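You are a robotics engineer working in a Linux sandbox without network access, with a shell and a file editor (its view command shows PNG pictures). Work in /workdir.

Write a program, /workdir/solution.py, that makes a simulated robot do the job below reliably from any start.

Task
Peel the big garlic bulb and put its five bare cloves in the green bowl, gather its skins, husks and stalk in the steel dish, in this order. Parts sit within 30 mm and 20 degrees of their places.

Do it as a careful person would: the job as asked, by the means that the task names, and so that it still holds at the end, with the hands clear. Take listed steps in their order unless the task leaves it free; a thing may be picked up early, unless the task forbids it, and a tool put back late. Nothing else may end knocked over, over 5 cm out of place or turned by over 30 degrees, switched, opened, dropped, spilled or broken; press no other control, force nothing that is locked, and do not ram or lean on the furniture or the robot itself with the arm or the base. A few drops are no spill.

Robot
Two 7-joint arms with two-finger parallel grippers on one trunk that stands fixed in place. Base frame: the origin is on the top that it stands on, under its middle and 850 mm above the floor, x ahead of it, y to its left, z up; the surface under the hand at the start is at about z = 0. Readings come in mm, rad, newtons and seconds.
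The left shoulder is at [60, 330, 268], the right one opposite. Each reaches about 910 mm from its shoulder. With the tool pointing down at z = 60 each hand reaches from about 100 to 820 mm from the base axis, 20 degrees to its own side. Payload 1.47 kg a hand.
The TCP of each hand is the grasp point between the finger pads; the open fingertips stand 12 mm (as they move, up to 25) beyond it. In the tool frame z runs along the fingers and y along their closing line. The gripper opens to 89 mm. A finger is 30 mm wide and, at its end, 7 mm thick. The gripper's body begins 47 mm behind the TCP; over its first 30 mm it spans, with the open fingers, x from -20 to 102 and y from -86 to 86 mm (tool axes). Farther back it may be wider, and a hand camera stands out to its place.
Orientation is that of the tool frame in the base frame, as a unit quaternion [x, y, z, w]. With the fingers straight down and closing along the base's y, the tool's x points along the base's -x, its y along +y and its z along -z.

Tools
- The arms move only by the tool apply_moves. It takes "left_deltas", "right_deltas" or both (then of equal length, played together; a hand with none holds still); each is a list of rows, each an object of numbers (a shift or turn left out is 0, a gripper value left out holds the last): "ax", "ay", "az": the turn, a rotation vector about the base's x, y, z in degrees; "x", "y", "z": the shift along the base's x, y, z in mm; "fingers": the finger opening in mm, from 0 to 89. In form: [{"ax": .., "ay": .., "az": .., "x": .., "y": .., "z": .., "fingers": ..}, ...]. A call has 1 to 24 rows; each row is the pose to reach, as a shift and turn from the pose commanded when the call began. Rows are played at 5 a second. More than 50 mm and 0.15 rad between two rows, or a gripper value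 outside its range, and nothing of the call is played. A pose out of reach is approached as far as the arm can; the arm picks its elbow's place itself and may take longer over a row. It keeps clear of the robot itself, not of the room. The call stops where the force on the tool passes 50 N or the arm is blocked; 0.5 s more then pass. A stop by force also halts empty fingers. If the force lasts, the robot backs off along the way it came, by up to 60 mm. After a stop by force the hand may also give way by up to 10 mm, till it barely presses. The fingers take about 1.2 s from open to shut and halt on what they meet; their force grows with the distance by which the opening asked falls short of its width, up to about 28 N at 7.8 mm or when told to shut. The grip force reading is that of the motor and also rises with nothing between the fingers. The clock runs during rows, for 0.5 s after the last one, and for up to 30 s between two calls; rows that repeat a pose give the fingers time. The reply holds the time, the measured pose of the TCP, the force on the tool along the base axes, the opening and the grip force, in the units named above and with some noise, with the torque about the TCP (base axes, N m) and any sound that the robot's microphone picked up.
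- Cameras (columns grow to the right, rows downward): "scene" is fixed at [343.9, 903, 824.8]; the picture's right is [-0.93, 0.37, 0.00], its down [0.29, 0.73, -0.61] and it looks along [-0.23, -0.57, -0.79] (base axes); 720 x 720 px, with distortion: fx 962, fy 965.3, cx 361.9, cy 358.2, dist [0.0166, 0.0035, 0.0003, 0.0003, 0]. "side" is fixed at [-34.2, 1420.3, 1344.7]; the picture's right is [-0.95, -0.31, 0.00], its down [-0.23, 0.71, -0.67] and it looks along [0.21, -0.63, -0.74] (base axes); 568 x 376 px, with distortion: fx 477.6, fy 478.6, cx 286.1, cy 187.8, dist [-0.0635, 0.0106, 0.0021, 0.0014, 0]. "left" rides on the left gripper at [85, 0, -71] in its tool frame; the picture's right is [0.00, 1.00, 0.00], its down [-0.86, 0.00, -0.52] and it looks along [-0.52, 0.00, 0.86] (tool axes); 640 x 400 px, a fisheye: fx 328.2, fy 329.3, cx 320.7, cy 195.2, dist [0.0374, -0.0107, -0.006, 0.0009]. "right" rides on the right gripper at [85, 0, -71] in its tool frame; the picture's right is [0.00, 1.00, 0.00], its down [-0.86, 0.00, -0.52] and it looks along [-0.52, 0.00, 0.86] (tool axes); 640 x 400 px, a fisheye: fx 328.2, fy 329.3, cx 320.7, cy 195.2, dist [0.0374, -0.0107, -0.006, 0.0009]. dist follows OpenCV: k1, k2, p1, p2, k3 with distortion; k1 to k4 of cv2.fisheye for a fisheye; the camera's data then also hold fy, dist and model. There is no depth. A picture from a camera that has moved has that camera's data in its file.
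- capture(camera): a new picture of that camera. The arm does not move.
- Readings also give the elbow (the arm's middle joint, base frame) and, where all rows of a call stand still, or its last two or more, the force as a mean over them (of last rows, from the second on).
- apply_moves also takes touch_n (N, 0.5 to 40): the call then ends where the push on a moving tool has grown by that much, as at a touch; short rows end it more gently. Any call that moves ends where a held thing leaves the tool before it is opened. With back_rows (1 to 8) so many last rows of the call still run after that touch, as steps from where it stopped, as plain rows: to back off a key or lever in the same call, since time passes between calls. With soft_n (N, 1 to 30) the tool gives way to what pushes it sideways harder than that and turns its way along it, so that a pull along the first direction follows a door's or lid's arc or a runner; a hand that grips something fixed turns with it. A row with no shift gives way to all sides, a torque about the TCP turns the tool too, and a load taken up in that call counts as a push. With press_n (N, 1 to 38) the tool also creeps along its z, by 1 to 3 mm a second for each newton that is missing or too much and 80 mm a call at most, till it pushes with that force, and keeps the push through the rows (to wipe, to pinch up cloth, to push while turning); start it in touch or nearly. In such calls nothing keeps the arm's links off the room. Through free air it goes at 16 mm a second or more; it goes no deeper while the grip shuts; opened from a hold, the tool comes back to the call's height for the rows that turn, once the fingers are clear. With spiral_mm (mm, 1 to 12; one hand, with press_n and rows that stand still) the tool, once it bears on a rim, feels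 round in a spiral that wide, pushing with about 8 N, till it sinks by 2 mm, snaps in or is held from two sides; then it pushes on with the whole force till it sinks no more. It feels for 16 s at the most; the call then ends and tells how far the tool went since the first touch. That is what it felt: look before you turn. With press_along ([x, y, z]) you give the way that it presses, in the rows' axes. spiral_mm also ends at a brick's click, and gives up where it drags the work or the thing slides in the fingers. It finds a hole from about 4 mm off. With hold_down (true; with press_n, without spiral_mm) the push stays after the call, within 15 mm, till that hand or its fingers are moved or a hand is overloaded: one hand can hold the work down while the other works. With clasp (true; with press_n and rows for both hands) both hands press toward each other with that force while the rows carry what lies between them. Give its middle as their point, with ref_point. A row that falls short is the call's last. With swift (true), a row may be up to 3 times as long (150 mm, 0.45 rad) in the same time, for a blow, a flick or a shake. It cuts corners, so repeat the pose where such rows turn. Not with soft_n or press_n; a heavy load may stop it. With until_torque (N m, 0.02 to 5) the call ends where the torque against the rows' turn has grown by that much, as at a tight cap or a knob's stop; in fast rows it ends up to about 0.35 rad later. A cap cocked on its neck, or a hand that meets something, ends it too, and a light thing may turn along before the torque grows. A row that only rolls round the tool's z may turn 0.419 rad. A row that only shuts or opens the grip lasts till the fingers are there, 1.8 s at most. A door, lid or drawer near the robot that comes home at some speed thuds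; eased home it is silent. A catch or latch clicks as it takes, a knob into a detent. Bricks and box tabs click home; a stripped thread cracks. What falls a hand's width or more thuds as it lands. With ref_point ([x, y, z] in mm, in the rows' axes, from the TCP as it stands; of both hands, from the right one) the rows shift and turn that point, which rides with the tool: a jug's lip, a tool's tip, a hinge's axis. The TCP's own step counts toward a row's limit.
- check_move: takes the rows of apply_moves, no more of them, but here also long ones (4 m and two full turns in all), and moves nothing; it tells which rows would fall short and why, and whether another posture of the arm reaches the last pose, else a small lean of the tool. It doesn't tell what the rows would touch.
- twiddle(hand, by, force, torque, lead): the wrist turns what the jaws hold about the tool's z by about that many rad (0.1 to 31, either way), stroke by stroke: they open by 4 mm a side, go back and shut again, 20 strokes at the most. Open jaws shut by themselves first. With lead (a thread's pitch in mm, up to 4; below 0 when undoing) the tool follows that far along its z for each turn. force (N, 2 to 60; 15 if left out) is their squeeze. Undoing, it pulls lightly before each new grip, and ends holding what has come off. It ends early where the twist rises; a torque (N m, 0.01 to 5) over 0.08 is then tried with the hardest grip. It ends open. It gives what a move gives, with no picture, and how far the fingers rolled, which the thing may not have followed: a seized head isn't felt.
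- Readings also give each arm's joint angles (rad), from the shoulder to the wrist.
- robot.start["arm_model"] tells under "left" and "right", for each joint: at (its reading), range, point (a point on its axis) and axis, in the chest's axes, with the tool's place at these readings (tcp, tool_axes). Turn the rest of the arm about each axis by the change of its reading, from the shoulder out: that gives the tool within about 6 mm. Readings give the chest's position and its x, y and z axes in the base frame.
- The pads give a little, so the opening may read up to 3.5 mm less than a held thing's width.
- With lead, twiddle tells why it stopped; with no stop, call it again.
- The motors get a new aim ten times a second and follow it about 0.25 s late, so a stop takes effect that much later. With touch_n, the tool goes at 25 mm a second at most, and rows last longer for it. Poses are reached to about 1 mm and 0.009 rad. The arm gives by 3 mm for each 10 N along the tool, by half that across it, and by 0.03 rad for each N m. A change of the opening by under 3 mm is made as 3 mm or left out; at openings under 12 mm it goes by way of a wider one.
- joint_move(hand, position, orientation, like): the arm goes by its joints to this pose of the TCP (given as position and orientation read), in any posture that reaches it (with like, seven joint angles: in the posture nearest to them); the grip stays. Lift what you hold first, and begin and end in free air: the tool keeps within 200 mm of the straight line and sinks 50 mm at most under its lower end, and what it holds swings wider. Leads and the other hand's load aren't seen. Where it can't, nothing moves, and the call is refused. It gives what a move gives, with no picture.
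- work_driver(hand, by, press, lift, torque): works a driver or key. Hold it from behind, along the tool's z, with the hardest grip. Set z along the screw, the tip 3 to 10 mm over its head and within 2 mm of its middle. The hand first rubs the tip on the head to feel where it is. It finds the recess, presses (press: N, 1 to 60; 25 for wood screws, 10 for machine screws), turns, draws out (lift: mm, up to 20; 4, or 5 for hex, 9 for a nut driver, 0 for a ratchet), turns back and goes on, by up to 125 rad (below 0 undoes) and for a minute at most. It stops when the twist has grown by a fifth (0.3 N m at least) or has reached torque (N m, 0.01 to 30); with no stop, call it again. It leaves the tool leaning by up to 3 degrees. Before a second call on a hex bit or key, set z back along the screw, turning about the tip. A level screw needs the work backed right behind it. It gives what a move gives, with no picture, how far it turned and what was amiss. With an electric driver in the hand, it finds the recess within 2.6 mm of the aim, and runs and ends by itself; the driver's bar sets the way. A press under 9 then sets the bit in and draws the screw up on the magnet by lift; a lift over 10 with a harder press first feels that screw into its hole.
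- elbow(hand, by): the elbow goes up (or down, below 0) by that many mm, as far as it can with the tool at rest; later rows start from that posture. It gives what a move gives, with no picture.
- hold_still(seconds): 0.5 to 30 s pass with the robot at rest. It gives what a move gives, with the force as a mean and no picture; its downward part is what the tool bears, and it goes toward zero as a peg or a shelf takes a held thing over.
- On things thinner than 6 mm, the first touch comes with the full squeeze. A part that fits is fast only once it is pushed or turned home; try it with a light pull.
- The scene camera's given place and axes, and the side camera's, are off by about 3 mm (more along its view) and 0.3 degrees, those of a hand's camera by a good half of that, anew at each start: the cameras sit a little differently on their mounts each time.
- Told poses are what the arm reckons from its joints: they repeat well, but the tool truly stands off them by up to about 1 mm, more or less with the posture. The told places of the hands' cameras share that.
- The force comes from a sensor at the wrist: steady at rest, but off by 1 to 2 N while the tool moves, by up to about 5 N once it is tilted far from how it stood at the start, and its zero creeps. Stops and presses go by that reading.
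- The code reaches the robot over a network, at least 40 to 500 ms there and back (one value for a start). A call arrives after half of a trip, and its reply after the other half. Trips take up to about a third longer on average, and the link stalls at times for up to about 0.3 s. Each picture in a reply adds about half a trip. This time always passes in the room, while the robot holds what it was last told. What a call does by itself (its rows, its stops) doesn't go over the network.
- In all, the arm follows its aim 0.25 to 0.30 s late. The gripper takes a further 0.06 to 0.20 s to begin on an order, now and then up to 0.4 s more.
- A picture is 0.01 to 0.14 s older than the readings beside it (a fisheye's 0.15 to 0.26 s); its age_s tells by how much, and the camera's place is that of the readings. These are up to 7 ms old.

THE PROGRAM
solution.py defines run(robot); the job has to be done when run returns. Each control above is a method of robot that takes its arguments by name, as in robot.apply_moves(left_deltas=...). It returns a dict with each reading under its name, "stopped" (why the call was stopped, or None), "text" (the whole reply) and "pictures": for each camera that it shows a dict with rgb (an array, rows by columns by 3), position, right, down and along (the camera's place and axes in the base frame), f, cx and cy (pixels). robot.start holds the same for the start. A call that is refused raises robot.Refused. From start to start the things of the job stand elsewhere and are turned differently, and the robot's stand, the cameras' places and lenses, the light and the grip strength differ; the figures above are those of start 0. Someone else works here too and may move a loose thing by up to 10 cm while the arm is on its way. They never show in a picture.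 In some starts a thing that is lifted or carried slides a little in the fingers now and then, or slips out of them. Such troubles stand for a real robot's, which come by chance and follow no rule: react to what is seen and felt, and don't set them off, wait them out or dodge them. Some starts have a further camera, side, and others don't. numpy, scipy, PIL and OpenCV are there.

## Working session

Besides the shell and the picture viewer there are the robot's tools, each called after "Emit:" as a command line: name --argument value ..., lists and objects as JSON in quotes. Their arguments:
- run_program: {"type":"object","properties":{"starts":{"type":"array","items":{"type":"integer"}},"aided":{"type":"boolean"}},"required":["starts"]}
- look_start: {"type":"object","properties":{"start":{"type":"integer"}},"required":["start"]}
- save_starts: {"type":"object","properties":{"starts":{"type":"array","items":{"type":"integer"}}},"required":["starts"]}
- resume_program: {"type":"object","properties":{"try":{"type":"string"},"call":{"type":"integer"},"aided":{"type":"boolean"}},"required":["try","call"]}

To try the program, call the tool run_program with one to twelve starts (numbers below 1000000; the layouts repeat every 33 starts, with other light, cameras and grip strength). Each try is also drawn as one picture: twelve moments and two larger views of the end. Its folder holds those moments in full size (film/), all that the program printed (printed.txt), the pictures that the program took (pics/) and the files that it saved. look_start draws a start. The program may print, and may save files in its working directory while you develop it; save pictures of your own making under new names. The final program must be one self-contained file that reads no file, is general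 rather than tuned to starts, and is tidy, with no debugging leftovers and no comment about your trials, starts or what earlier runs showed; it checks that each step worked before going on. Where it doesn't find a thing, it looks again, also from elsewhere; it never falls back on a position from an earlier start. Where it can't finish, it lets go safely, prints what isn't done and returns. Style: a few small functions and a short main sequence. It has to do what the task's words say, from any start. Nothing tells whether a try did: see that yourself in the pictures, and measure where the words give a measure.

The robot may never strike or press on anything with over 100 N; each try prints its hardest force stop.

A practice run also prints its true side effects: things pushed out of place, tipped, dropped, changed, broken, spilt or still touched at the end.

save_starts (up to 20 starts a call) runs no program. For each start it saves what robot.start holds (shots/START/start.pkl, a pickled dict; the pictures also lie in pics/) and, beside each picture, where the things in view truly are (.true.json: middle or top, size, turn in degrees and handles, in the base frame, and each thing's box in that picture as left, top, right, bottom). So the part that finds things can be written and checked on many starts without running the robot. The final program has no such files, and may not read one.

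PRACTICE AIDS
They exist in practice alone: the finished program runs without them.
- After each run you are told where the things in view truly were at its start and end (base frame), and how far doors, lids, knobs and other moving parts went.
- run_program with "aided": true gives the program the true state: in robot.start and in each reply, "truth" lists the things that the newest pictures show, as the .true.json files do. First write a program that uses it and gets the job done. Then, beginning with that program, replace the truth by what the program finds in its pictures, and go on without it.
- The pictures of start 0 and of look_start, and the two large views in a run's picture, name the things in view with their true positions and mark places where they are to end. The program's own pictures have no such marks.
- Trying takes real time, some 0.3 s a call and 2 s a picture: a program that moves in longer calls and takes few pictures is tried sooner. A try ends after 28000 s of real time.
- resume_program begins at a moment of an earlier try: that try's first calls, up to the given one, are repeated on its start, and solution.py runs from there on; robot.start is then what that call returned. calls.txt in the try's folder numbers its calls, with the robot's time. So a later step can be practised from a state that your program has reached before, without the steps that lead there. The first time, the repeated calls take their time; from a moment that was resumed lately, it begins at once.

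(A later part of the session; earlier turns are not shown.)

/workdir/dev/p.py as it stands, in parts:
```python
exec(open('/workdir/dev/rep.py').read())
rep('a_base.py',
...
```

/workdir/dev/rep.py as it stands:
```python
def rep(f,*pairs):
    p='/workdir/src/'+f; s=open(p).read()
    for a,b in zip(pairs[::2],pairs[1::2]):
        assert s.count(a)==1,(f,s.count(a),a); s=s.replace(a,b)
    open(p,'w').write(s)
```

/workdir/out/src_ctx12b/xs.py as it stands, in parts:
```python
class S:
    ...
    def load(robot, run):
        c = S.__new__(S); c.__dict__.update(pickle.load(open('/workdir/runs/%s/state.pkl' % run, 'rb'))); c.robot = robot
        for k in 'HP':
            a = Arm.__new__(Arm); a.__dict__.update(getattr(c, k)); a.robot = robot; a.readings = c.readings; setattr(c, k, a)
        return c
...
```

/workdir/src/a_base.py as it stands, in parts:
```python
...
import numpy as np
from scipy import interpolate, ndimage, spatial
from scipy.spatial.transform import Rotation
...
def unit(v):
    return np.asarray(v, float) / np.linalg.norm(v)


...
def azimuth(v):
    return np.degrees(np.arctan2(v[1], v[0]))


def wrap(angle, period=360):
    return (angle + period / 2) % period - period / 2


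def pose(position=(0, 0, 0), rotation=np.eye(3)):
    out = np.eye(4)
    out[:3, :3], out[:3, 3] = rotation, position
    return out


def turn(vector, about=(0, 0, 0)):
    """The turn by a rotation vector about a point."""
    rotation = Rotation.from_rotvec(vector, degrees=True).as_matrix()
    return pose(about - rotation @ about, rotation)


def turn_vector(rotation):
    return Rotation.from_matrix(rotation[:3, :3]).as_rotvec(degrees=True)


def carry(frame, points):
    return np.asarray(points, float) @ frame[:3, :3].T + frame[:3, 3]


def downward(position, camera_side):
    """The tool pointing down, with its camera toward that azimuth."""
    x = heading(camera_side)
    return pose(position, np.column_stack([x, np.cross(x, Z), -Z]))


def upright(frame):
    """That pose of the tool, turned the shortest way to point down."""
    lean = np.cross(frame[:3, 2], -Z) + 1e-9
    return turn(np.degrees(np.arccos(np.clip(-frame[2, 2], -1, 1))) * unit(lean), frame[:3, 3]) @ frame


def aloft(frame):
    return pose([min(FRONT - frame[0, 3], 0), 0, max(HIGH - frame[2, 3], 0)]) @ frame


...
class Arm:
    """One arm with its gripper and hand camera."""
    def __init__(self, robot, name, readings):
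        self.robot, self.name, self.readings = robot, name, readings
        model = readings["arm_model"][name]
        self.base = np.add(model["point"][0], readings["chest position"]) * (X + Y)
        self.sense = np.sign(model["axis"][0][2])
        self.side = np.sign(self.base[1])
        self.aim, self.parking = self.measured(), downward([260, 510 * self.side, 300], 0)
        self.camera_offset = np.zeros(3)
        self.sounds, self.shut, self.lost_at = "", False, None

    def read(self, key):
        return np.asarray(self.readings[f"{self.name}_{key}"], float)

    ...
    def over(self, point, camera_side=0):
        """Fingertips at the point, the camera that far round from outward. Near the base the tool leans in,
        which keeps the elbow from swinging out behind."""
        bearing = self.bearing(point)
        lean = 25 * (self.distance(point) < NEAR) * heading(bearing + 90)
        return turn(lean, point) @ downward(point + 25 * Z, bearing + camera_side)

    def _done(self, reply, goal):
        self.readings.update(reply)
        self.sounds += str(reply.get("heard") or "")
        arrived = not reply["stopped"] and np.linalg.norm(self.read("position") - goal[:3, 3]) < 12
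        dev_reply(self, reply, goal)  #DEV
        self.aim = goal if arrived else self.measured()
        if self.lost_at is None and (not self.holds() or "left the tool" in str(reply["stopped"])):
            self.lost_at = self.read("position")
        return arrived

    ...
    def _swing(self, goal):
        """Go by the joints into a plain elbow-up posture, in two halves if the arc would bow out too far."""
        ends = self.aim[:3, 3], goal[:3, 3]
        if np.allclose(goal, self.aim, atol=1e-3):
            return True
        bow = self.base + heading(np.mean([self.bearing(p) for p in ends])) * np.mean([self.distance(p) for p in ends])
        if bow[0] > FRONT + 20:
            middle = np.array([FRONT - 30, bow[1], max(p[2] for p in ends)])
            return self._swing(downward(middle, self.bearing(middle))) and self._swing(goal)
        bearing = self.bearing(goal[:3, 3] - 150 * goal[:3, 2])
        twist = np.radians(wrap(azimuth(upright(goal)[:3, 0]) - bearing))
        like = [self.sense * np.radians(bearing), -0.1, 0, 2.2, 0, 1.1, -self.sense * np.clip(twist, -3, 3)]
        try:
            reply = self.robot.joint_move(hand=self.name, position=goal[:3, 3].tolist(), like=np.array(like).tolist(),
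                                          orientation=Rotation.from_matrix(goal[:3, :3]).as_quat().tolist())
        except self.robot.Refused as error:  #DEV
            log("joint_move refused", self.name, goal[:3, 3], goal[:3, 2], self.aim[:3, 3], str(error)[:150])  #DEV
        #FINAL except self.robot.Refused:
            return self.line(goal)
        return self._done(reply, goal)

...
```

```bash
cd /workdir; cat src/b_bulb.py src/c_fit.py src/d_find.py; cat out/tab.txt
```

```text
# ---------------------------------------------------------------- the bulb's shape and pose
# Its frame has z along the stalk and a skin's tab toward x; z = 0 is the counter while it stands on its board.

ROOT = 8
ANGLES = {"skin": (0, 180), "husk": (162, 90, 18, 306, 234), "clove": (18, 90, 162, 234, 306)}


def surface(rows, arc=None):
    """Dense points along rows of (radius, height): swept through an arc, or flat with a half width a row."""
    rows = np.array(rows, float)
    run = np.r_[0, np.cumsum(np.linalg.norm(np.diff(rows[:, :2], axis=0), axis=1))]
    points = []
    for radius, height, *half in interpolate.pchip_interpolate(run, rows, np.arange(0, run[-1], 0.45)):
        if arc:
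            angles = np.radians(arc) * np.linspace(-0.5, 0.5, int(np.radians(arc) * radius / 0.45) + 2)
            points += [(radius * np.cos(a), radius * np.sin(a), height) for a in angles]
        else:
            points += [(radius, y, height) for y in np.linspace(-half[0], half[0], int(half[0] / 0.22))]
    return np.array(points)


BODIES = {
    "stalk": surface([(9, 9), (8.8, 12), (4, 12.2), (4.6, 40), (5.3, 70), (5.5, 96)], 360),
    "clove": surface([(8.4, 13.1), (17.8, 14.6), (23, 18.1), (25.3, 21.9), (24, 27), (14.5, 34.3), (4.7, 40)], 70),
    "husk": surface([(8.9, 12.2), (16.6, 12.9), (24.7, 17.1), (26.9, 21.9), (24.8, 29.2), (13.4, 36.4), (7, 41)], 70),
    "skin": surface([(8.9, 10.7), (15.8, 11.3), (24.4, 14.8), (28.8, 20.7), (27.2, 29.2), (16.3, 38.4), (15, 43.5)], 178),
}
TABS = {
    "husk": surface([(7, 41, 4), (6.3, 47.9, 3.9), (7.9, 54.9, 3.9), (12.3, 60.6, 4.3), (16.3, 63.7, 4.2)]),
    "skin": surface([(15, 43.8, 10.8), (20.4, 47.8, 9.7), (30.4, 53.7, 8.3)]),
}


def bulb_points(left):
    """The surface points of the stalk and of the pieces left on it, given as their angles by kind."""
    parts = [(kind, angle) for kind in left for angle in left[kind] if kind != "clove" or angle not in left["husk"]]
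    return np.vstack([BODIES["stalk"]] + [carry(turn(angle * Z), shapes[kind])
                                          for kind, angle in parts for shapes in (BODIES, TABS) if kind in shapes])


def behind_fingers(view, hand, points):
    """Which points the shut fingers of that hand hide."""
    eye, ends = carry(np.linalg.inv(hand), view.origin), carry(np.linalg.inv(hand), points)
    hidden = np.zeros(len(points), bool)
    for box in ([(-16, -13, 0), (16, 13, 26)], [(-16, -20, -60), (16, 20, 15)]):
        cuts = (np.array(box)[:, None] - eye) / (ends - eye + 1e-9)
        hidden |= cuts.min(0).max(1) < np.minimum(cuts.max(0).min(1), 1)
    return hidden


def draw(view, points):
    """A picture of the points, 1.5 pixels a cell: the nearest one's number (or -1) and its distance."""
    cells = np.round(view.project(points) / 1.5).astype(int)
    cells -= cells.min(0) - 3
    distance = np.linalg.norm(points - view.origin, axis=1)
    order = np.argsort(-distance)
    nearest = np.full(cells.max(0)[::-1] + 4, -1)
    nearest[cells[order, 1], cells[order, 0]] = order
    return nearest, np.where(nearest < 0, distance.max() + 10, distance[nearest]).astype(np.float32)


def outline(view, points):
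    """The numbers of the points on an outline, and its outward direction in the picture."""
    nearest, depth = draw(view, points)
    rows, columns = np.nonzero(cv2.dilate(depth, np.uint8([[0, 1, 0], [1, 1, 1], [0, 1, 0]])) - depth > 6)
    near = np.mgrid[-3:4, -3:4].reshape(2, -1)
    beyond = depth[rows[:, None] + near[0], columns[:, None] + near[1]] - depth[rows, columns, None] > 5
    outward = (beyond * np.exp(-(near ** 2).sum(0) / 5)) @ near[::-1].T
    size = np.linalg.norm(outward, axis=1)
    keep = size > 2
    return nearest[rows, columns][keep], outward[keep] / size[keep, None]


def edge_offsets(view, pixels, outward, spread):
    """How far outward of each pixel an edge lies, within about that spread, and how clear it is."""
    steps = np.linspace(-2.5, 2.5, 21) * spread
    at = (pixels[:, None] + steps[:, None] * outward[:, None]).astype(np.float32)
    slopes = [cv2.remap(slope, at, None, cv2.INTER_LINEAR) for slope in view.slopes]
    across = np.linalg.norm(slopes[0] * outward[:, None, :1] + slopes[1] * outward[:, None, 1:], axis=2)
    weight = across ** 3 * np.exp(-0.5 * (steps / spread) ** 2) + 1e-12
    offset = weight @ steps / weight.sum(1)
    scatter = weight @ steps ** 2 / weight.sum(1) - offset ** 2
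    strength = weight.max(1) ** (1 / 3)
    return offset, np.minimum(strength / 0.25, 1) ** 2 / (1 + scatter)


def fit_outlines(shots, points, place, doubts, spreads=(5, 4, 3, 2, 1.5, 1.2)):
    """The unknowns that lay the points' outlines on the pictures' edges, and the share of clear edges.

    A shot is (view, the holding hand's pose or None). place(unknowns, shot) gives the bulb's pose as seen
    there, and doubts tells how far from zero each unknown may be.
    """
    unknowns = np.zeros(len(doubts))
    for spread in spreads:
        marks = []
        for view, hand in shots:
            placed = carry(place(unknowns, (view, hand)), points)
            numbers, outward = outline(view, placed)
            if hand is not None:
                seen = ~behind_fingers(view, hand, placed[numbers])
                numbers, outward = numbers[seen], outward[seen]
            marks.append((points[numbers], outward))
        for _ in range(3):
            slopes, misses, clear = [], [], []
            for shot, (marked, outward) in zip(shots, marks):
                pixels, *nudged = (shot[0].project(carry(place(unknowns + nudge, shot), marked))
                                   for nudge in np.vstack([0 * doubts, 0.01 * np.eye(len(doubts))]))
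                offset, weight = edge_offsets(shot[0], pixels + 0.6 * outward, outward, spread)
                slopes.append((np.sum((nudged - pixels) * outward, axis=2) / 0.01 * weight ** 0.5).T)
                misses.append(offset * weight ** 0.5)
                clear.append(weight * np.exp(-offset ** 2))
            slopes, misses, prior = np.vstack(slopes), np.concatenate(misses), np.diag(10 / doubts ** 2)
            unknowns += np.linalg.solve(slopes.T @ slopes + prior, slopes.T @ misses - prior @ unknowns)
    return unknowns, np.concatenate(clear).mean()
# ---------------------------------------------------------------- finding things on the counter

CELL = 2.0
BOWL_RADIUS, BOWL_HEIGHT = 76, 68
DISH_HALF, DISH_HEIGHT = np.array([100.0, 85.0]), 60
BOARD_RADIUS, BOARD_HEIGHT = 72, 8
# A piece's points are its plan; origin is its angle on the bulb, and failed lists the closing directions that missed it.
Piece = namedtuple("Piece", "kind place points origin failed", defaults=[None, ()])


def patch(centre, half_x, half_y):
    """A grid of points on the counter."""
    return np.moveaxis(np.mgrid[-half_x:half_x + 1:CELL, -half_y:half_y + 1:CELL, 0:1], 0, -1)[:, :, 0] + centre * (X + Y)


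def ramp(value, low, high):
    return np.clip((value - low) / (high - low), 0, 1)


def tints(logs):
    """Brightness, and how much red and blue there is beside green; all as logarithms."""
    return logs.mean(-1), logs[..., 0] - logs[..., 1], logs[..., 2] - logs[..., 1]


def green(logs):
    level, red, blue = tints(logs)
    return ramp(-red, 0.1, 0.18) * ramp(-blue, 0.03, 0.1) * ramp(level, 3.5, 3.9)


def purple(logs):
    level, red, blue = tints(logs)
    return ramp(red, 0.04, 0.14) * ramp(blue, -0.12, -0.04) * ramp(blue - red, 0.25, 0.1) * ramp(level, 3.5, 3.9)


def pale(logs):
    level, red, blue = tints(logs)
    return ramp(level, 4.2, 4.5) * ramp(abs(red), 0.2, 0.13)


def grey(logs):
    level, red, blue = tints(logs)
    return ramp(level, 3.9, 4.2) * ramp(abs(red), 0.13, 0.07)


def yellow(logs):
    return ramp(-tints(logs)[2], 0.13, 0.19)


def cream(logs):
    return pale(logs) * ramp(-tints(logs)[2], 0.1, 0.17)


def wooden(logs):
    level, red, blue = tints(logs)
    return ramp(red, 0.1, 0.18) * ramp(red - blue, 0.35, 0.5)


def plan(views, points, measure, hidden=False):
    """The measure of the colours at these points, as a mean over the views that show them."""
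    maps = np.where(hidden, np.nan, [measure(view.colours(points)) for view in views])
    return (np.nansum(maps, 0) / np.maximum(np.isfinite(maps).sum(0), 1)).astype(np.float32)


def mean_over(image, shape):
    return cv2.filter2D(image.astype(np.float32), -1, np.float32(shape / shape.sum()), borderType=cv2.BORDER_CONSTANT)


def ring(inner, outer):
    reach = np.linalg.norm(patch(0, outer, outer), axis=-1)
    return (reach >= inner) & (reach <= outer)


def best_place(grid, score, least):
    index = np.unravel_index(score.argmax(), score.shape)
    DEV['score'] = score[index]  #DEV
    return pose(grid[index]) if score[index] > least else None


def find_bowl(views, grid):
    greens = plan(views, grid + BOWL_HEIGHT * Z, green)
    return best_place(grid, mean_over(greens, ring(0, BOWL_RADIUS)) - mean_over(greens, ring(BOWL_RADIUS, 96)), 0.35)


def find_bulb(views, grid):
    """A pale round body with purple tabs over it, on a wooden board."""
    body, tabs = plan(views, grid + 28 * Z, pale), plan(views, grid + 55 * Z, purple)
    round_ = mean_over(np.maximum(body, tabs), ring(0, 28)) - mean_over(body, ring(36, 50))
    return best_place(grid, round_ * np.minimum(mean_over(tabs, ring(0, 16)), 0.25), 0.05)


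def dish_distance(points):
    """How far points lie outside the dish's rim, in its own frame."""
    over = abs(points[..., :2]) - (DISH_HALF - 20)
    return np.linalg.norm(np.maximum(over, 0), axis=-1) + np.minimum(over.max(-1), 0) - 20


def edge_runs(logs):
    """Edge strength as a complex number whose angle is twice the edge's."""
    level = cv2.GaussianBlur(logs.mean(-1), (0, 0), 0.8)
    slope = cv2.Sobel(level, -1, 0, 1) / 8 + 1j * cv2.Sobel(level, -1, 1, 0) / 8
    return slope ** 2 * (abs(slope) ** 2 + 0.05 ** 2) ** -1


def find_dish(views, grid):
    """The pose at which the dish's rim lies on edges along all four of its sides."""
    runs = [plan(views, grid + DISH_HEIGHT * Z, lambda logs: part(edge_runs(logs))) for part in (np.real, np.imag)]
    scores = {}
    for angle in range(0, 180, 5):
        local = carry(turn(-angle * Z), patch(0, 130, 130))
        rim = np.exp(-(dish_distance(local) / 3) ** 2)
        along = runs[0] * np.cos(np.radians(2 * angle)) + runs[1] * np.sin(np.radians(2 * angle))
        straight = abs(local[..., :2]) < DISH_HALF - 20
        sides = [(1 - 2 * axis) * mean_over(along, rim * (sign * local[..., axis] > 0) * straight[..., 1 - axis])
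                 for axis in (0, 1) for sign in (1, -1)]
        scores[angle] = (np.mean(sides, 0) + np.min(sides, 0)) / 2
    angle = max(scores, key=lambda angle: scores[angle].max())
    place = best_place(grid, scores[angle], 0.17)
    return None if place is None else place @ turn(angle * Z)


def bright(view, points, least=0.3):
    """How far the colours there stand out from the dark counter, without being the board's or the bowl's."""
    logs = view.colours(points)
    return ramp(logs[..., 0] - view.counter_level, least, least + 0.5) * (1 - wooden(logs)) * (1 - green(logs))


def blobs(mask, seen, thickness):
    """The mask's parts that lie wholly in the seen region; parts with several cores that thick are split up."""
    labels, count = ndimage.label(ndimage.binary_opening(mask, np.ones((2, 2))))
    areas = np.bincount(labels.ravel()) * CELL ** 2
    for number in np.setdiff1d(range(1, count + 1), labels[~ndimage.binary_erosion(seen, iterations=2)]):
        if 200 < areas[number] < 5000:
            blob = labels == number
            cores = ndimage.label(ndimage.distance_transform_edt(blob) * CELL > thickness / 2, np.ones((3, 3)))[0]
            owner = cores[tuple(ndimage.distance_transform_edt(cores == 0, return_distances=False, return_indices=True))]
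            yield from (blob & (owner == core) for core in np.unique(owner[blob]))


def is_glare(votes, faintest, blob):
    """Glare has no sharp outline: in its faintest view it is little brighter than its surroundings in their darkest."""
    around = abs(ndimage.distance_transform_edt(~blob) * CELL - 9) < 3
    DEV['glare'] = [round(float(x), 2) for x in (faintest[blob].mean(), np.nan_to_num(votes[:, around], nan=1).mean(1).min())]  #DEV
    return faintest[blob].mean() - np.nan_to_num(votes[:, around], nan=1).mean(1).min() < 0.56


def find_pieces(views, grid, hidden):
    """The loose parts of the garlic: purple husks, and what is bright in all views, cream cloves or pale skins and stalk."""
    votes = np.array([bright(view, grid + 10 * Z) for view in views])
    seen = np.isfinite(votes).sum(0) > 1
    shown = np.where(hidden, np.nan, votes)
    faintest = np.fmin.reduce(shown) * (np.isfinite(shown).sum(0) > 1)
    husks = ndimage.binary_closing(plan(views, grid + 7 * Z, purple, hidden) > 0.35, ring(0, 4))
    solid = (faintest > 0.5) & ~ndimage.binary_dilation(husks, ring(0, 4))
    creamy = mean_over(solid * (plan(views, grid + 10 * Z, yellow, hidden) - 0.5), ring(0, 8)) > 0
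    pieces = []
    for kind, mask, thickness, least in (("husk", husks, 18, 450), ("clove", solid & creamy, 13, 200), ("skin", solid & ~creamy, 22, 500)):
        for blob in blobs(mask, seen, thickness):
            points = grid[blob]
            DEV['glare'] = []  #DEV
            if len(points) * CELL ** 2 > least and (kind == "husk" or not is_glare(votes, faintest, blob)):
                width, length = np.sqrt(12 * np.linalg.eigvalsh(np.cov(points[:, :2].T)))
                belly = np.average(points, 0, ndimage.distance_transform_edt(blob)[blob] ** (4 * (kind == "husk")))
                pieces.append(Piece("stalk" if kind == "skin" and length > 4 * width else kind, belly, points))
                DEV.setdefault('feats', {})[tuple(belly)] = [int(len(points) * CELL ** 2), int(length), int(width), round(float(plan(views, points[None] + 10 * Z, yellow).mean()), 2)] + DEV['glare'] + [np.linalg.norm(belly - points.mean(0))]  #DEV
    return pieces


def whole_skin(views, place):
    """The skin that lies near a place, shaded parts included: of its ways to rest, the one whose silhouettes fit best."""
    def cover(view, brightness, points):
        shadow = view.origin + (points + place - view.origin) * view.origin[2] / (view.origin[2] - points[:, 2:])
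        silhouette = np.histogram2d(*(shadow - place)[:, :2].T, bins=np.arange(-71, 72, CELL))[0] > 0
        return cv2.filter2D(brightness, -1, np.float32(silhouette), borderType=cv2.BORDER_CONSTANT)

    grid, shell = patch(place, 70, 70), np.vstack([BODIES["skin"], TABS["skin"]])[::3]
    maps = [np.float32(np.nan_to_num(bright(view, grid, 0.1) - 0.6)) for view in views]
    near, fits = np.linalg.norm(grid - place, axis=-1) < 28, []
    for pitch, angle in product((88, 27, -90, -160), range(0, 360, 10)):
        points = carry(turn(angle * Z) @ turn(pitch * Y), shell - shell.mean(0))
        score = sum(cover(*pair, points - points[:, 2].min() * Z) for pair in zip(views, maps))[near]
        fits.append((score.max(), grid[near][score.argmax()], points[::9] * (X + Y)))
    DEV['fits'] = [round(float(max(f[0] for f in fits[36 * k:36 * k + 36]))) for k in range(4)]  #DEV
    _, middle, points = max(fits, key=lambda fit: fit[0])
    return Piece("skin", middle, middle + points)


def bulb_pose(views, rough):
    """The pose of the standing bulb: its place from its outline, its turn from where it shows grey and purple."""
    def likeness(view, angle):
        placed = carry(frame @ turn(angle * Z), points)
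        shown = draw(view, placed)[0]
        shown = shown[shown >= 0]
        logs = view.colours(placed[None, shown])[0]
        return np.nansum(np.where(shown < len(husks), purple(logs), grey(logs)) - 0.5)

    husks, skins = (np.vstack([carry(turn(angle * Z), shapes[kind][::2]) for angle in ANGLES[kind] for shapes in (BODIES, TABS)])
                    for kind in ("husk", "skin"))
    points = np.vstack([husks, skins, BODIES["stalk"]])
    body = np.vstack([BODIES["stalk"], BODIES["skin"], BODIES["skin"] * (-1, -1, 1)])
    shift, _ = fit_outlines([(view, None) for view in views], body, lambda shift, shot: pose([*shift, 0]) @ rough,
                            np.full(2, 6.0), (7, 5, 3, 2, 1.5))
    frame = pose([*shift, 0]) @ rough
    angle = max(range(0, 360, 3), key=lambda angle: sum(likeness(view, angle) for view in views))
    return frame @ turn(angle * Z)


0 G ([183.0, 266.0], -82.0) B ([256.0, 72.0], -173.0) D ([185.0, 521.0], -138.0) L [451. 485. 273.] R [455.  84. 282.] [344. 903. 825.] 4 [] [0.0, 1.0, 0.0, 0.0] [0.0, 1.0, -0.001, 0.0]
1 G ([202.0, -166.0], -101.0) B ([272.0, -340.0], -83.0) D ([206.0, 88.0], -23.0) L [462. -11. 335.] R [ 371. -523.  317.] [ 342. -918.  651.] 4 [] [0.0, 1.0, 0.0, 0.0] [0.0, 1.0, 0.0, 0.001]
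2 G ([144.0, -60.0], 57.0) B ([65.0, 171.0], -107.0) D ([239.0, -269.0], 11.0) L [491.  -1. 350.] R [ 665. -330.  216.] [678. 601. 782.] 4 [] [0.0, 1.0, 0.0, 0.0] [0.0, 1.0, 0.0, 0.001]
3 G ([198.0, -204.0], -78.0) B ([384.0, -285.0], 54.0) D ([191.0, 60.0], -42.0) L [386. -65. 320.] R [ 436. -484.  364.] [ 415. -912. 1151.] 4 [] [0.0, 1.0, -0.001, 0.0] [0.0, 1.0, 0.0, 0.0]
4 G ([233.0, 13.0], 73.0) B ([265.0, 214.0], -145.0) D ([251.0, -204.0], 128.0) L [450. 199. 314.] R [ 374. -120.  361.] [ 609. -494.  760.] 4 [] [0.001, 1.0, 0.0, 0.0] [0.0, 1.0, 0.0, 0.0]
5 G ([179.0, -113.0], -91.0) B ([394.0, -206.0], -1.0) D ([238.0, 82.0], -112.0) L [462. -29. 346.] R [ 396. -460.  371.] [ 325. -734.  811.] 4 [] [0.0, 1.0, 0.0, 0.0] [0.0, 1.0, 0.0, 0.0]
6 G ([189.0, -136.0], -83.0) B ([447.0, -222.0], 137.0) D ([199.0, 77.0], 130.0) L [463.  29. 308.] R [ 424. -441.  266.] [305. 558. 766.] 4 [] [0.001, 1.0, -0.001, 0.001] [-0.001, 1.0, 0.0, -0.001]
7 G ([157.0, -27.0], -76.0) B ([285.0, -271.0], 165.0) D ([250.0, 228.0], 49.0) L [382.  84. 289.] R [ 413. -209.  284.] [154. 747. 689.] 4 [] [0.0, 1.0, 0.0, -0.001] [0.0, 1.0, 0.0, 0.0]
8 G ([200.0, 184.0], -95.0) B ([209.0, -46.0], 132.0) D ([241.0, 502.0], -116.0) L [412. 450. 272.] R [386.  62. 346.] [271. 949. 727.] 4 [] [0.0, 1.0, 0.0, 0.0] [0.0, 1.0, -0.001, 0.0]
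9 G ([229.0, -11.0], -78.0) B ([217.0, -211.0], -115.0) D ([254.0, 211.0], 60.0) L [372. 123. 316.] R [ 404. -226.  275.] [-208. -415.  784.] 4 [] [0.0, 1.0, 0.0, 0.0] [0.002, 1.0, 0.002, -0.001]
10 G ([218.0, -219.0], -121.0) B ([230.0, -452.0], 130.0) D ([217.0, 84.0], -79.0) L [386. -68. 306.] R [ 348. -538.  368.] [-785. -393.  931.] 4 [] [-0.001, 1.0, -0.001, 0.001] [0.0, 1.0, 0.002, 0.0]
11 G ([226.0, -128.0], -117.0) B ([252.0, -407.0], -21.0) D ([213.0, 92.0], -99.0) L [384. -76. 349.] R [ 365. -472.  360.] [303. 474. 812.] 4 [] [0.0, 1.0, 0.0, 0.0] [0.0, 1.0, 0.001, -0.001]
12 G ([204.0, -103.0], -86.0) B ([253.0, -304.0], -46.0) D ([186.0, 115.0], -58.0) L [462.  25. 313.] R [ 437. -481.  301.] [515. 596. 636.] 4 [] [0.001, 1.0, 0.0, 0.001] [-0.001, 1.0, -0.001, 0.001]
13 G ([137.0, -7.0], -98.0) B ([247.0, -265.0], 140.0) D ([244.0, 222.0], -118.0) L [370. 128. 356.] R [ 357. -160.  369.] [-310. -378.  894.] 4 [] [0.0, 1.0, -0.001, 0.0] [0.0, 1.0, 0.0, -0.001]
14 G ([166.0, 224.0], -90.0) B ([166.0, 16.0], -131.0) D ([247.0, 441.0], -159.0) L [430. 475. 264.] R [461.  31. 311.] [-854.  193.  786.] 4 [] [0.0, 1.0, 0.001, 0.0] [0.0, 1.0, 0.001, 0.0]
15 G ([169.0, -16.0], -73.0) B ([274.0, -206.0], -96.0) D ([234.0, 200.0], -108.0) L [432. 166. 295.] R [ 399. -234.  336.] [ -64. -465.  835.] 4 [] [0.001, 1.0, 0.0, 0.0] [0.0, 1.0, 0.0, 0.0]
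16 G ([173.0, 197.0], 57.0) B ([227.0, 394.0], 20.0) D ([191.0, -39.0], -96.0) L [414. 490. 262.] R [502.  13. 320.] [198. 826. 761.] 4 [] [-0.001, 1.0, 0.0, 0.001] [0.0, 1.0, 0.0, 0.001]
17 G ([231.0, 306.0], -91.0) B ([110.0, 150.0], 3.0) D ([236.0, 513.0], -27.0) L [186. 710. 280.] R [463.   1. 345.] [ 341. -235.  902.] 4 [] [0.0, 1.0, 0.0, 0.0] [0.001, 1.0, 0.001, 0.001]
18 G ([171.0, -32.0], -79.0) B ([431.0, -194.0], -60.0) D ([262.0, 194.0], -30.0) L [423. 188. 313.] R [ 362. -150.  315.] [242. 748. 726.] 4 [] [0.0, 1.0, 0.0, 0.0] [0.0, 1.0, 0.0, 0.0]
19 G ([222.0, 313.0], -96.0) B ([341.0, 126.0], -14.0) D ([118.0, 529.0], -118.0) L [186. 710. 304.] R [388.  47. 361.] [ 576. 1276.  857.] 4 [] [0.001, 1.0, -0.001, -0.001] [0.0, 1.0, 0.0, 0.0]
20 G ([207.0, -98.0], -101.0) B ([345.0, -323.0], 84.0) D ([201.0, 113.0], -137.0) L [463.   9. 302.] R [ 459. -415.  323.] [451. 647. 622.] 4 [] [0.001, 1.0, 0.0, 0.0] [0.0, 1.0, 0.001, -0.001]
21 G ([265.0, 31.0], 103.0) B ([268.0, 209.0], -93.0) D ([260.0, -183.0], 97.0) L [462. 193. 298.] R [ 372. -121.  336.] [ 677. -529.  595.] 4 [] [-0.001, 1.0, 0.0, 0.0] [0.0, 1.0, 0.0, 0.0]
22 G ([226.0, 191.0], -119.0) B ([191.0, -39.0], -167.0) D ([272.0, 490.0], -128.0) L [406. 501. 336.] R [384.  76. 350.] [-768.  322.  996.] 4 [] [0.0, 1.0, 0.0, 0.0] [0.0, 1.0, 0.0, -0.001]
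23 G ([233.0, 271.0], -66.0) B ([345.0, 100.0], 95.0) D ([112.0, 534.0], -54.0) L [366. 499. 371.] R [463.  19. 271.] [537. 951. 727.] 4 [] [0.0, 1.0, 0.0, 0.0] [0.0, 1.0, 0.0, 0.0]
24 G ([230.0, 105.0], 88.0) B ([296.0, 290.0], -18.0) D ([228.0, -170.0], 156.0) L [421. 317. 270.] R [463.   3. 344.] [ 875. -346.  600.] 4 [] [0.0, 1.0, -0.001, 0.0] [0.0, 1.0, 0.0, 0.0]
25 G ([235.0, -333.0], 56.0) B ([196.0, -142.0], 159.0) D ([243.0, -562.0], 157.0) L [388. -55. 340.] R [  69. -730.  294.] [ 321. -869.  897.] 4 [] [0.0, 1.0, 0.0, 0.0] [-0.001, 1.0, 0.001, 0.0]
26 G ([221.0, 191.0], -108.0) B ([207.0, -108.0], -146.0) D ([253.0, 428.0], -132.0) L [415. 488. 270.] R [391.  29. 300.] [ 445. -540.  755.] 4 [] [0.0, 1.0, -0.001, -0.001] [0.0, 1.0, 0.0, 0.0]
27 G ([181.0, -89.0], -118.0) B ([248.0, -284.0], 73.0) D ([250.0, 140.0], 118.0) L [462.  29. 322.] R [ 355. -298.  327.] [581. 466. 714.] 4 [] [0.0, 1.0, 0.0, 0.001] [0.002, 1.0, 0.001, 0.001]
28 G ([215.0, -109.0], -93.0) B ([418.0, -215.0], 68.0) D ([188.0, 121.0], -82.0) L [389.  42. 301.] R [ 354. -298.  335.] [-246. -482.  760.] 4 [] [0.0, 1.0, 0.0, 0.0] [0.004, 1.0, 0.002, 0.001]
29 G ([200.0, -116.0], -100.0) B ([266.0, -314.0], -107.0) D ([168.0, 89.0], -86.0) L [454. -92. 266.] R [ 437. -468.  295.] [ 288. -771.  807.] 4 [] [0.0, 1.0, 0.0, 0.0] [0.0, 1.0, 0.0, 0.0]
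30 G ([209.0, -94.0], 84.0) B ([194.0, 133.0], 101.0) D ([302.0, -310.0], -111.0) L [462. -18. 262.] R [ 461. -459.  287.] [469. 585. 674.] 4 [] [0.0, 1.0, 0.0, 0.0] [-0.001, 1.0, 0.0, 0.0]
31 G ([228.0, 268.0], -121.0) B ([223.0, 0.0], -45.0) D ([141.0, 585.0], 46.0) L [378. 517. 299.] R [385.  71. 313.] [ 97. 940. 865.] 4 [] [0.0, 1.0, 0.0, 0.0] [0.001, 1.0, 0.001, 0.0]
32 G ([242.0, -121.0], 92.0) B ([193.0, 137.0], 87.0) D ([268.0, -313.0], 102.0) L [463. -11. 325.] R [ 469. -441.  310.] [684. 825. 880.] 4 [] [0.0, 1.0, 0.0, 0.0] [-0.002, 1.0, 0.0, 0.0]
33 G ([182.0, 266.0], -82.0) B ([256.0, 72.0], -173.0) D ([185.0, 521.0], -138.0) L [420. 516. 292.] R [511.  16. 268.] [ 274. 1057.  649.] 4 [] [0.0, 1.0, 0.0, 0.0] [-0.001, 1.0, -0.001, 0.001]
34 G ([202.0, -166.0], -101.0) B ([272.0, -340.0], -83.0) D ([206.0, 88.0], -23.0) L [387. -61. 295.] R [ 408. -437.  262.] [ 232. -736.  772.] 4 [] [0.0, 1.0, 0.0, 0.0] [0.0, 1.0, 0.0, 0.0]
35 G ([144.0, -60.0], 57.0) B ([65.0, 171.0], -107.0) D ([239.0, -269.0], 11.0) L [462. -23. 317.] R [ 665. -330.  216.] [ 492. -590.  975.] 4 [] [0.0, 1.0, 0.0, 0.0] [0.001, 1.0, 0.0, 0.0]
66 G ([183.0, 266.0], -82.0) B ([256.0, 72.0], -173.0) D ([186.0, 521.0], -138.0) L [384. 514. 361.] R [385.  70. 327.] [122. 958. 745.] 4 [] [0.0, 1.0, 0.0, 0.001] [0.001, 1.0, 0.0, 0.0]
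67 G ([202.0, -166.0], -101.0) B ([272.0, -340.0], -83.0) D ([206.0, 88.0], -23.0) L [318. -49. 368.] R [ 375. -519.  363.] [569. 481. 729.] 4 [] [-0.001, 1.0, 0.0, 0.0] [0.001, 1.0, 0.001, 0.001]
```

```bash
cd /workdir; mkdir -p dev; cat > dev/ik.py <<'E'
import pickle,numpy as np
exec(open('/workdir/src/a_base.py').read())
from scipy.optimize import least_squares
S=pickle.load(open('/workdir/shots/16/start.pkl','rb'))
def fk(name,q):
    m=S['arm_model'][name]
    T=pose(m['tcp'],np.array(m['tool_axes']).T)
    E=None
    for i in range(6,-1,-1):
        T=turn(np.degrees(q[i]-m['at'][i])*unit(m['axis'][i]),np.array(m['point'][i]))@T
    return pose(S['chest position'])@T
def elbow(name,q):
    m=S['arm_model'][name]; T=pose(m['point'][3])
    for i in range(2,-1,-1):
        T=turn(np.degrees(q[i]-m['at'][i])*unit(m['axis'][i]),np.array(m['point'][i]))@T
    return (pose(S['chest position'])@T)[:3,3]
def ik(name,goal,q0,j3=0):
    def f(q):
        T=fk(name,q); return np.r_[(T[:3,3]-goal[:3,3])/100,np.radians(turn_vector(T@np.linalg.inv(goal))),q[2]-j3]
    r=least_squares(f,q0); return r.x,r.cost
if __name__=='__main__':
    print(fk('left',S['left_joint angles']).round(2),S['left_position'],S['left_orientation'])
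    for y in (200,100,0,-50,-100,-150):
      for z in (200,110):
        g=pose([375,y,z])@turn(-52*X)@downward(0*Z,0)
        b=azimuth(g[:3,3]-150*g[:3,2]-[60,330,0])
        print(y,z,g[:3,2].round(2))
        for j3 in (-1,-0.5,0,0.5,1):
            best=None
            for j5 in (-1.5,0,1.5):
                q,c=ik('left',g,[-np.radians(b),-0.1,j3,2.2,j5,1.1,0],j3)
                if c<1e-6 and q[5]>0: best=q
            print('   ',j3,None if best is None else (best.round(2),elbow('left',best).round()))
E
python3 dev/ik.py
```

```text
[[ -1.    -0.     0.   414.07]
 [ -0.     1.     0.   489.94]
 [ -0.     0.    -1.   263.03]
 [  0.     0.     0.     1.  ]] [414.0, 489.7, 262.4] [-0.001, 1.0, 0.0, 0.001]
200 200 [ 0.   -0.79 -0.62]
    -1 (array([ 0.93, -0.67, -1.  ,  2.71,  0.48,  0.86, -0.29]), array([  0., 484., 516.]))
    -0.5 (array([ 0.4 , -0.39, -0.5 ,  2.66,  0.84,  1.08, -0.57]), array([  5., 380., 556.]))
    0 (array([-0.14, -0.34, -0.  ,  2.64,  0.98,  1.23, -0.68]), array([ 13., 324., 562.]))
    0.5 (array([-0.68, -0.38,  0.5 ,  2.63,  1.08,  1.39, -0.76]), array([ 24., 269., 557.]))
    1 (array([-1.29, -0.67,  1.  ,  2.6 ,  1.26,  1.74, -0.88]), array([ 58., 165., 515.]))
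200 110 [ 0.   -0.79 -0.62]
    -1 (array([ 0.91, -0.15, -1.  ,  2.69,  1.03,  0.95, -0.89]), array([ 84., 371., 562.]))
    -0.5 (array([ 0.41, -0.09, -0.5 ,  2.68,  1.09,  1.02, -0.93]), array([ 87., 346., 564.]))
    0 (array([-0.1 , -0.08,  0.  ,  2.68,  1.12,  1.06, -0.94]), array([ 89., 333., 564.]))
    0.5 (array([-0.6 , -0.09,  0.5 ,  2.68,  1.14,  1.1 , -0.96]), array([ 91., 320., 564.]))
    1 (array([-1.11, -0.14,  1.  ,  2.67,  1.19,  1.16, -0.99]), array([ 93., 298., 562.]))
100 200 [ 0.   -0.79 -0.62]
    -1 (array([ 1.3 , -0.65, -1.  ,  2.73,  0.62,  0.56, -0.18]), array([ 62., 491., 518.]))
    -0.5 (array([ 0.77, -0.38, -0.5 ,  2.67,  1.04,  0.82, -0.47]), array([ 30., 395., 557.]))
    0 (array([ 0.24, -0.33,  0.  ,  2.66,  1.17,  0.98, -0.55]), array([ 17., 340., 562.]))
    0.5 (array([-0.31, -0.37,  0.5 ,  2.64,  1.28,  1.15, -0.61]), array([  7., 287., 558.]))
    1 (array([-0.92, -0.66,  1.  ,  2.63,  1.46,  1.51, -0.68]), array([  0., 179., 517.]))
100 110 [ 0.   -0.79 -0.62]
    -1 (array([ 1.27, -0.11, -1.  ,  2.67,  1.34,  0.8 , -0.86]), array([101., 347., 562.]))
    -0.5 (array([ 0.77, -0.07, -0.5 ,  2.67,  1.38,  0.85, -0.88]), array([ 96., 330., 564.]))
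    0 (array([ 0.26, -0.06,  0.  ,  2.67,  1.39,  0.88, -0.88]), array([ 94., 321., 564.]))
    0.5 (array([-0.24, -0.07,  0.5 ,  2.66,  1.41,  0.91, -0.89]), array([ 92., 312., 563.]))
    1 (array([-0.75, -0.11,  1.  ,  2.66,  1.44,  0.97, -0.9 ]), array([ 88., 296., 562.]))
0 200 [ 0.   -0.79 -0.62]
    -1 (array([ 1.64, -0.39, -1.  ,  2.57,  1.09,  0.45, -0.34]), array([110., 412., 550.]))
    -0.5 (array([ 1.09, -0.22, -0.5 ,  2.55,  1.29,  0.65, -0.46]), array([ 73., 359., 564.]))
    0 (array([ 0.57, -0.19, -0.  ,  2.54,  1.36,  0.75, -0.49]), array([ 56., 332., 566.]))
    0.5 (array([ 0.04, -0.22,  0.5 ,  2.54,  1.42,  0.85, -0.51]), array([ 40., 306., 564.]))
    1 (array([-0.52, -0.37,  1.  ,  2.53,  1.53,  1.05, -0.53]), array([ 12., 252., 551.]))
0 110 [ 0.   -0.79 -0.62]
    -1 (array([ 1.56,  0.1 , -1.  ,  2.53,  1.66,  0.8 , -0.84]), array([105., 272., 557.]))
    -0.5 (array([ 1.07,  0.06, -0.5 ,  2.53,  1.64,  0.75, -0.84]), array([113., 285., 557.]))
    0 (array([ 0.57,  0.06, -0.  ,  2.53,  1.63,  0.73, -0.84]), array([118., 293., 558.]))
    0.5 (array([ 0.08,  0.06,  0.5 ,  2.53,  1.62,  0.7 , -0.85]), array([123., 300., 557.]))
    1 (array([-0.41,  0.1 ,  1.  ,  2.53,  1.6 ,  0.64, -0.85]), array([132., 313., 556.]))
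-50 200 [ 0.   -0.79 -0.62]
    -1 (array([ 1.74, -0.19, -1.  ,  2.46,  1.33,  0.51, -0.43]), array([108., 349., 561.]))
    -0.5 (array([ 1.21, -0.11, -0.5 ,  2.45,  1.4 ,  0.61, -0.46]), array([ 88., 326., 564.]))
    0 (array([ 0.7 , -0.1 , -0.  ,  2.45,  1.44,  0.66, -0.47]), array([ 79., 314., 565.]))
    0.5 (array([ 0.18, -0.11,  0.5 ,  2.44,  1.47,  0.71, -0.47]), array([ 69., 303., 564.]))
    1 (array([-1.64, -2.64,  1.  ,  2.56,  3.65,  2.32,  0.91]), array([116., 167.,  25.]))
-50 110 [ 0.   -0.79 -0.62]
    -1 (array([ 1.66,  0.24, -1.  ,  2.44,  1.78,  0.84, -0.78]), array([ 95., 229., 546.]))
    -0.5 (array([ 1.18,  0.15, -0.5 ,  2.43,  1.74,  0.72, -0.81]), array([117., 256., 551.]))
    0 (array([ 0.7 ,  0.14, -0.  ,  2.43,  1.72,  0.66, -0.82]), array([130., 271., 551.]))
    0.5 (array([ 0.21,  0.16,  0.5 ,  2.43,  1.69,  0.59, -0.83]), array([144., 287., 550.]))
    1 (array([-0.27,  0.25,  1.  ,  2.42,  1.65,  0.47, -0.85]), array([167., 314., 545.]))
-100 200 [ 0.   -0.79 -0.62]
    -1 (array([ 1.8 ,  0.02, -1.  ,  2.33,  1.5 ,  0.59, -0.44]), array([ 95., 287., 561.]))
    -0.5 (array([ 1.3 ,  0.01, -0.5 ,  2.33,  1.49,  0.59, -0.44]), array([ 97., 289., 561.]))
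    0 (array([ 0.8 ,  0.01,  0.  ,  2.33,  1.49,  0.58, -0.44]), array([ 98., 290., 561.]))
    0.5 (array([ 0.31,  0.01,  0.5 ,  2.33,  1.48,  0.58, -0.44]), array([ 99., 291., 561.]))
    1 (array([-1.51, -2.54,  1.  ,  2.47,  3.44,  2.25,  0.82]), array([ 93., 138.,  43.]))
-100 110 [ 0.   -0.79 -0.62]
    -1 (array([ 1.74,  0.38, -1.  ,  2.33,  1.87,  0.87, -0.7 ]), array([ 81., 188., 529.]))
    -0.5 (array([ 1.28,  0.25, -0.5 ,  2.32,  1.81,  0.7 , -0.76]), array([118., 225., 540.]))
    0 (array([ 0.8 ,  0.22,  0.  ,  2.31,  1.78,  0.6 , -0.79]), array([141., 247., 542.]))
    0.5 (array([ 0.32,  0.26,  0.5 ,  2.31,  1.74,  0.49, -0.81]), array([164., 268., 540.]))
    1 (array([-1.54, -3.01,  1.  ,  2.45,  3.79,  1.87,  0.98]), array([102., 262., -19.]))
-150 200 [ 0.   -0.79 -0.62]
    -1 (array([ 1.83,  0.21, -1.  ,  2.2 ,  1.61,  0.68, -0.39]), array([ 79., 232., 549.]))
    -0.5 (array([ 1.37,  0.14, -0.5 ,  2.2 ,  1.55,  0.58, -0.4 ]), array([102., 251., 552.]))
    0 (array([ 0.89,  0.12, -0.  ,  2.2 ,  1.51,  0.52, -0.39]), array([115., 262., 553.]))
    0.5 (array([ 0.41,  0.14,  0.5 ,  2.21,  1.47,  0.46, -0.39]), array([128., 273., 552.]))
    1 (array([-1.42, -2.43,  1.  ,  2.35,  3.25,  2.15,  0.75]), array([ 72., 113.,  65.]))
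-150 110 [ 0.   -0.79 -0.62]
    -1 (array([ 1.79,  0.53, -1.  ,  2.21,  1.94,  0.9 , -0.61]), array([ 66., 152., 507.]))
    -0.5 (array([ 1.35,  0.36, -0.5 ,  2.19,  1.86,  0.68, -0.69]), array([117., 194., 527.]))
    0 (array([ 0.89,  0.32, -0.  ,  2.18,  1.81,  0.54, -0.74]), array([150., 220., 530.]))
    0.5 (array([ 0.43,  0.36,  0.5 ,  2.17,  1.75,  0.4 , -0.78]), array([183., 246., 526.]))
    1 (array([-1.45, -2.86,  1.  ,  2.34,  3.61,  1.85,  0.92]), array([ 91., 217.,  -5.]))
```

```bash
cd /workdir; cp -r src out/src_ctx13a; cat dev/rep.py; python3 - <<'E'
exec(open('/workdir/dev/rep.py').read())
rep('a_base.py','from scipy import interpolate, ndimage, spatial','from scipy import interpolate, ndimage, optimize, spatial',
'''        model = readings["arm_model"][name]
        self.base = np.add(model["point"][0], readings["chest position"]) * (X + Y)
        self.sense = np.sign(model["axis"][0][2])
''','''        self.model = {key: np.array(value) for key, value in readings["arm_model"][name].items()}
        self.chest = pose(readings["chest position"])
        self.base = carry(self.chest, self.model["point"][0]) * (X + Y)
        self.sense = np.sign(self.model["axis"][0, 2])
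''',
'''    def _done(self, reply, goal):''','''    def posture(self, goal):
        """The joint angles that give a pose with the elbow plainly up."""
        def miss(angles):
            frame = np.linalg.inv(goal) @ self.chest
            for change, axis, point in zip(np.degrees(angles - model["at"]), model["axis"], model["point"]):
                frame = frame @ turn(change * axis, point)
            frame = frame @ pose(model["tcp"], model["tool_axes"].T)
            return np.r_[frame[:3, 3], turn_vector(frame), 10 * angles[2]]

        model, bearing = self.model, self.bearing(carry(goal, -280 * Z))
        twist = np.clip(wrap(azimuth(upright(goal)[:3, 0]) - bearing), -170, 170)
        guess = np.radians([self.sense * bearing, -5, 0, 125, 0, 65, -self.sense * twist])
        return optimize.least_squares(miss, guess, bounds=model["range"].T, max_nfev=40).x

    def _done(self, reply, goal):''',
'''        bearing = self.bearing(goal[:3, 3] - 150 * goal[:3, 2])
        twist = np.radians(wrap(azimuth(upright(goal)[:3, 0]) - bearing))
        like = [self.sense * np.radians(bearing), -0.1, 0, 2.2, 0, 1.1, -self.sense * np.clip(twist, -3, 3)]
        try:
            reply = self.robot.joint_move(hand=self.name, position=goal[:3, 3].tolist(), like=np.array(like).tolist(),
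''','''        try:
            reply = self.robot.joint_move(hand=self.name, position=goal[:3, 3].tolist(), like=self.posture(goal).tolist(),
''')
E
cat > dev/ik2.py <<'E'
import pickle,time
exec(open('/workdir/src/a_base.py').read())
S=pickle.load(open('/workdir/shots/16/start.pkl','rb'))
exec(open('/workdir/dev/ik.py').read().split('if __name__')[0])
for name in ('left','right'):
    a=Arm(None,name,dict(S))
    for y in (200,100,0,-100,-150):
        g=pose([375,y*a.side,200])@turn(-52*a.side*X)@downward(0*Z,0)
        t=time.time(); q=a.posture(g); print(name,y,q.round(2),round(time.time()-t,3),np.abs(fk(name,q)-g).max().round(2))
    for side in (0,90,150,-150,175,180):
      for p in ([300,0,0],[150,300*a.side,0],[375,-300*a.side,0]):
        g=aloft(a.over(np.array(p,float),side))
        t=time.time(); q=a.posture(g); print(name,side,p,q.round(2),round(time.time()-t,3),np.abs(fk(name,q)-g).max().round(2))
E
python3 dev/ik2.py
```

```text
def rep(f,*pairs):
    p='/workdir/src/'+f; s=open(p).read()
    for a,b in zip(pairs[::2],pairs[1::2]):
        assert s.count(a)==1,(f,s.count(a),a); s=s.replace(a,b)
    open(p,'w').write(s)
left 200 [-0.14 -0.34  0.    2.64  0.98  1.23 -0.68] 0.052 0.01
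left 100 [ 0.24 -0.33  0.    2.66  1.17  0.98 -0.55] 0.057 0.01
left 0 [ 0.57 -0.19  0.    2.54  1.36  0.75 -0.49] 0.051 0.01
left -100 [ 0.8   0.01  0.    2.33  1.49  0.58 -0.44] 0.051 0.01
left -150 [ 0.89  0.12  0.    2.2   1.51  0.52 -0.39] 0.054 0.01
left 0 [300, 0, 0] [ 0.94 -0.17 -0.    2.31  0.    1.    0.  ] 0.03 0.0
left 0 [150, np.float64(300.0), 0] [ 0.32 -0.96 -0.    2.82  0.    1.72  0.  ] 0.043 0.01
left 0 [375, np.float64(-300.0), 0] [ 1.11  1.12  0.    0.4  -0.    1.61  0.  ] 0.119 0.2
left 90 [300, 0, 0] [ 0.94 -0.17 -0.    2.31  0.    1.    1.57] 0.031 0.0
left 90 [150, np.float64(300.0), 0] [ 0.32 -0.96 -0.    2.82  0.    1.72  1.57] 0.046 0.01
left 90 [375, np.float64(-300.0), 0] [ 1.11  1.12  0.    0.4  -0.    1.61  1.57] 0.107 0.2
left 150 [300, 0, 0] [ 0.94 -0.17 -0.    2.31  0.    1.    2.62] 0.033 0.0
left 150 [150, np.float64(300.0), 0] [ 0.32 -0.96 -0.    2.82  0.    1.72  2.62] 0.047 0.01
left 150 [375, np.float64(-300.0), 0] [ 1.11  1.12  0.    0.4  -0.    1.61  2.62] 0.109 0.2
left -150 [300, 0, 0] [ 0.94 -0.17 -0.    2.31  0.    1.   -2.62] 0.033 0.0
left -150 [150, np.float64(300.0), 0] [ 0.32 -0.96 -0.    2.82  0.    1.72 -2.62] 0.047 0.01
left -150 [375, np.float64(-300.0), 0] [ 1.11  1.12  0.    0.4  -0.    1.61 -2.62] 0.086 0.2
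left 175 [300, 0, 0] [ 0.94 -0.17  0.    2.31  0.    1.    3.05] 0.075 0.0
left 175 [150, np.float64(300.0), 0] [ 0.32 -0.96  0.    2.82  0.    1.72  3.05] 0.088 0.01
left 175 [375, np.float64(-300.0), 0] [ 1.11  1.12 -0.    0.4   0.    1.61  3.05] 0.112 0.2
left 180 [300, 0, 0] [ 1.11 -0.18 -0.15  2.31 -0.07  1.   -3.05] 0.039 0.2
left 180 [150, np.float64(300.0), 0] [ 0.44 -0.96 -0.09  2.82 -0.05  1.72 -3.05] 0.034 0.05
left 180 [375, np.float64(-300.0), 0] [ 1.05  1.04  0.23  0.55 -0.21  1.54 -3.05] 0.061 0.27
right 200 [-0.14 -0.34  0.    2.64  0.98  1.23 -0.68] 0.032 0.02
right 100 [ 0.24 -0.33  0.    2.66  1.17  0.98 -0.55] 0.035 0.02
right 0 [ 0.57 -0.19  0.    2.54  1.36  0.75 -0.49] 0.032 0.02
right -100 [ 0.8   0.01  0.    2.33  1.49  0.58 -0.44] 0.033 0.02
right -150 [ 0.89  0.12  0.    2.21  1.51  0.52 -0.39] 0.033 0.02
right 0 [300, 0, 0] [ 0.94 -0.17  0.    2.31 -0.    1.    0.  ] 0.018 0.01
right 0 [150, np.float64(-300.0), 0] [ 0.32 -0.96  0.    2.82  0.    1.72  0.  ] 0.028 0.01
right 0 [375, np.float64(300.0), 0] [ 1.11  1.12 -0.    0.4  -0.    1.61  0.  ] 0.064 0.17
right 90 [300, 0, 0] [ 0.94 -0.17  0.    2.31 -0.    1.   -1.57] 0.018 0.01
right 90 [150, np.float64(-300.0), 0] [ 0.32 -0.96  0.    2.82  0.    1.72 -1.57] 0.027 0.01
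right 90 [375, np.float64(300.0), 0] [ 1.11  1.12 -0.    0.4  -0.    1.61 -1.57] 0.07 0.18
right 150 [300, 0, 0] [ 0.94 -0.17  0.    2.31 -0.    1.   -2.62] 0.018 0.01
right 150 [150, np.float64(-300.0), 0] [ 0.32 -0.96  0.    2.82  0.    1.72 -2.62] 0.027 0.01
right 150 [375, np.float64(300.0), 0] [ 1.11  1.12 -0.    0.4  -0.    1.61 -2.62] 0.083 0.18
right -150 [300, 0, 0] [ 0.94 -0.17  0.    2.31 -0.    1.    2.62] 0.018 0.01
right -150 [150, np.float64(-300.0), 0] [ 0.32 -0.96  0.    2.82  0.    1.72  2.62] 0.027 0.01
right -150 [375, np.float64(300.0), 0] [ 1.11  1.12 -0.    0.4  -0.    1.61  2.62] 0.081 0.17
right 175 [300, 0, 0] [ 0.94 -0.17 -0.    2.31 -0.    1.   -3.05] 0.049 0.01
right 175 [150, np.float64(-300.0), 0] [ 0.32 -0.96 -0.    2.82  0.    1.72 -3.05] 0.048 0.01
right 175 [375, np.float64(300.0), 0] [ 1.11  1.12 -0.    0.4  -0.    1.61 -3.05] 0.072 0.18
right 180 [300, 0, 0] [ 0.77 -0.18  0.15  2.31  0.07  1.    3.05] 0.027 0.16
right 180 [150, np.float64(-300.0), 0] [ 0.2  -0.96  0.09  2.82  0.05  1.72  3.05] 0.033 0.04
right 180 [375, np.float64(300.0), 0] [ 1.17  1.04 -0.23  0.55  0.21  1.54  3.05] 0.063 0.31
```

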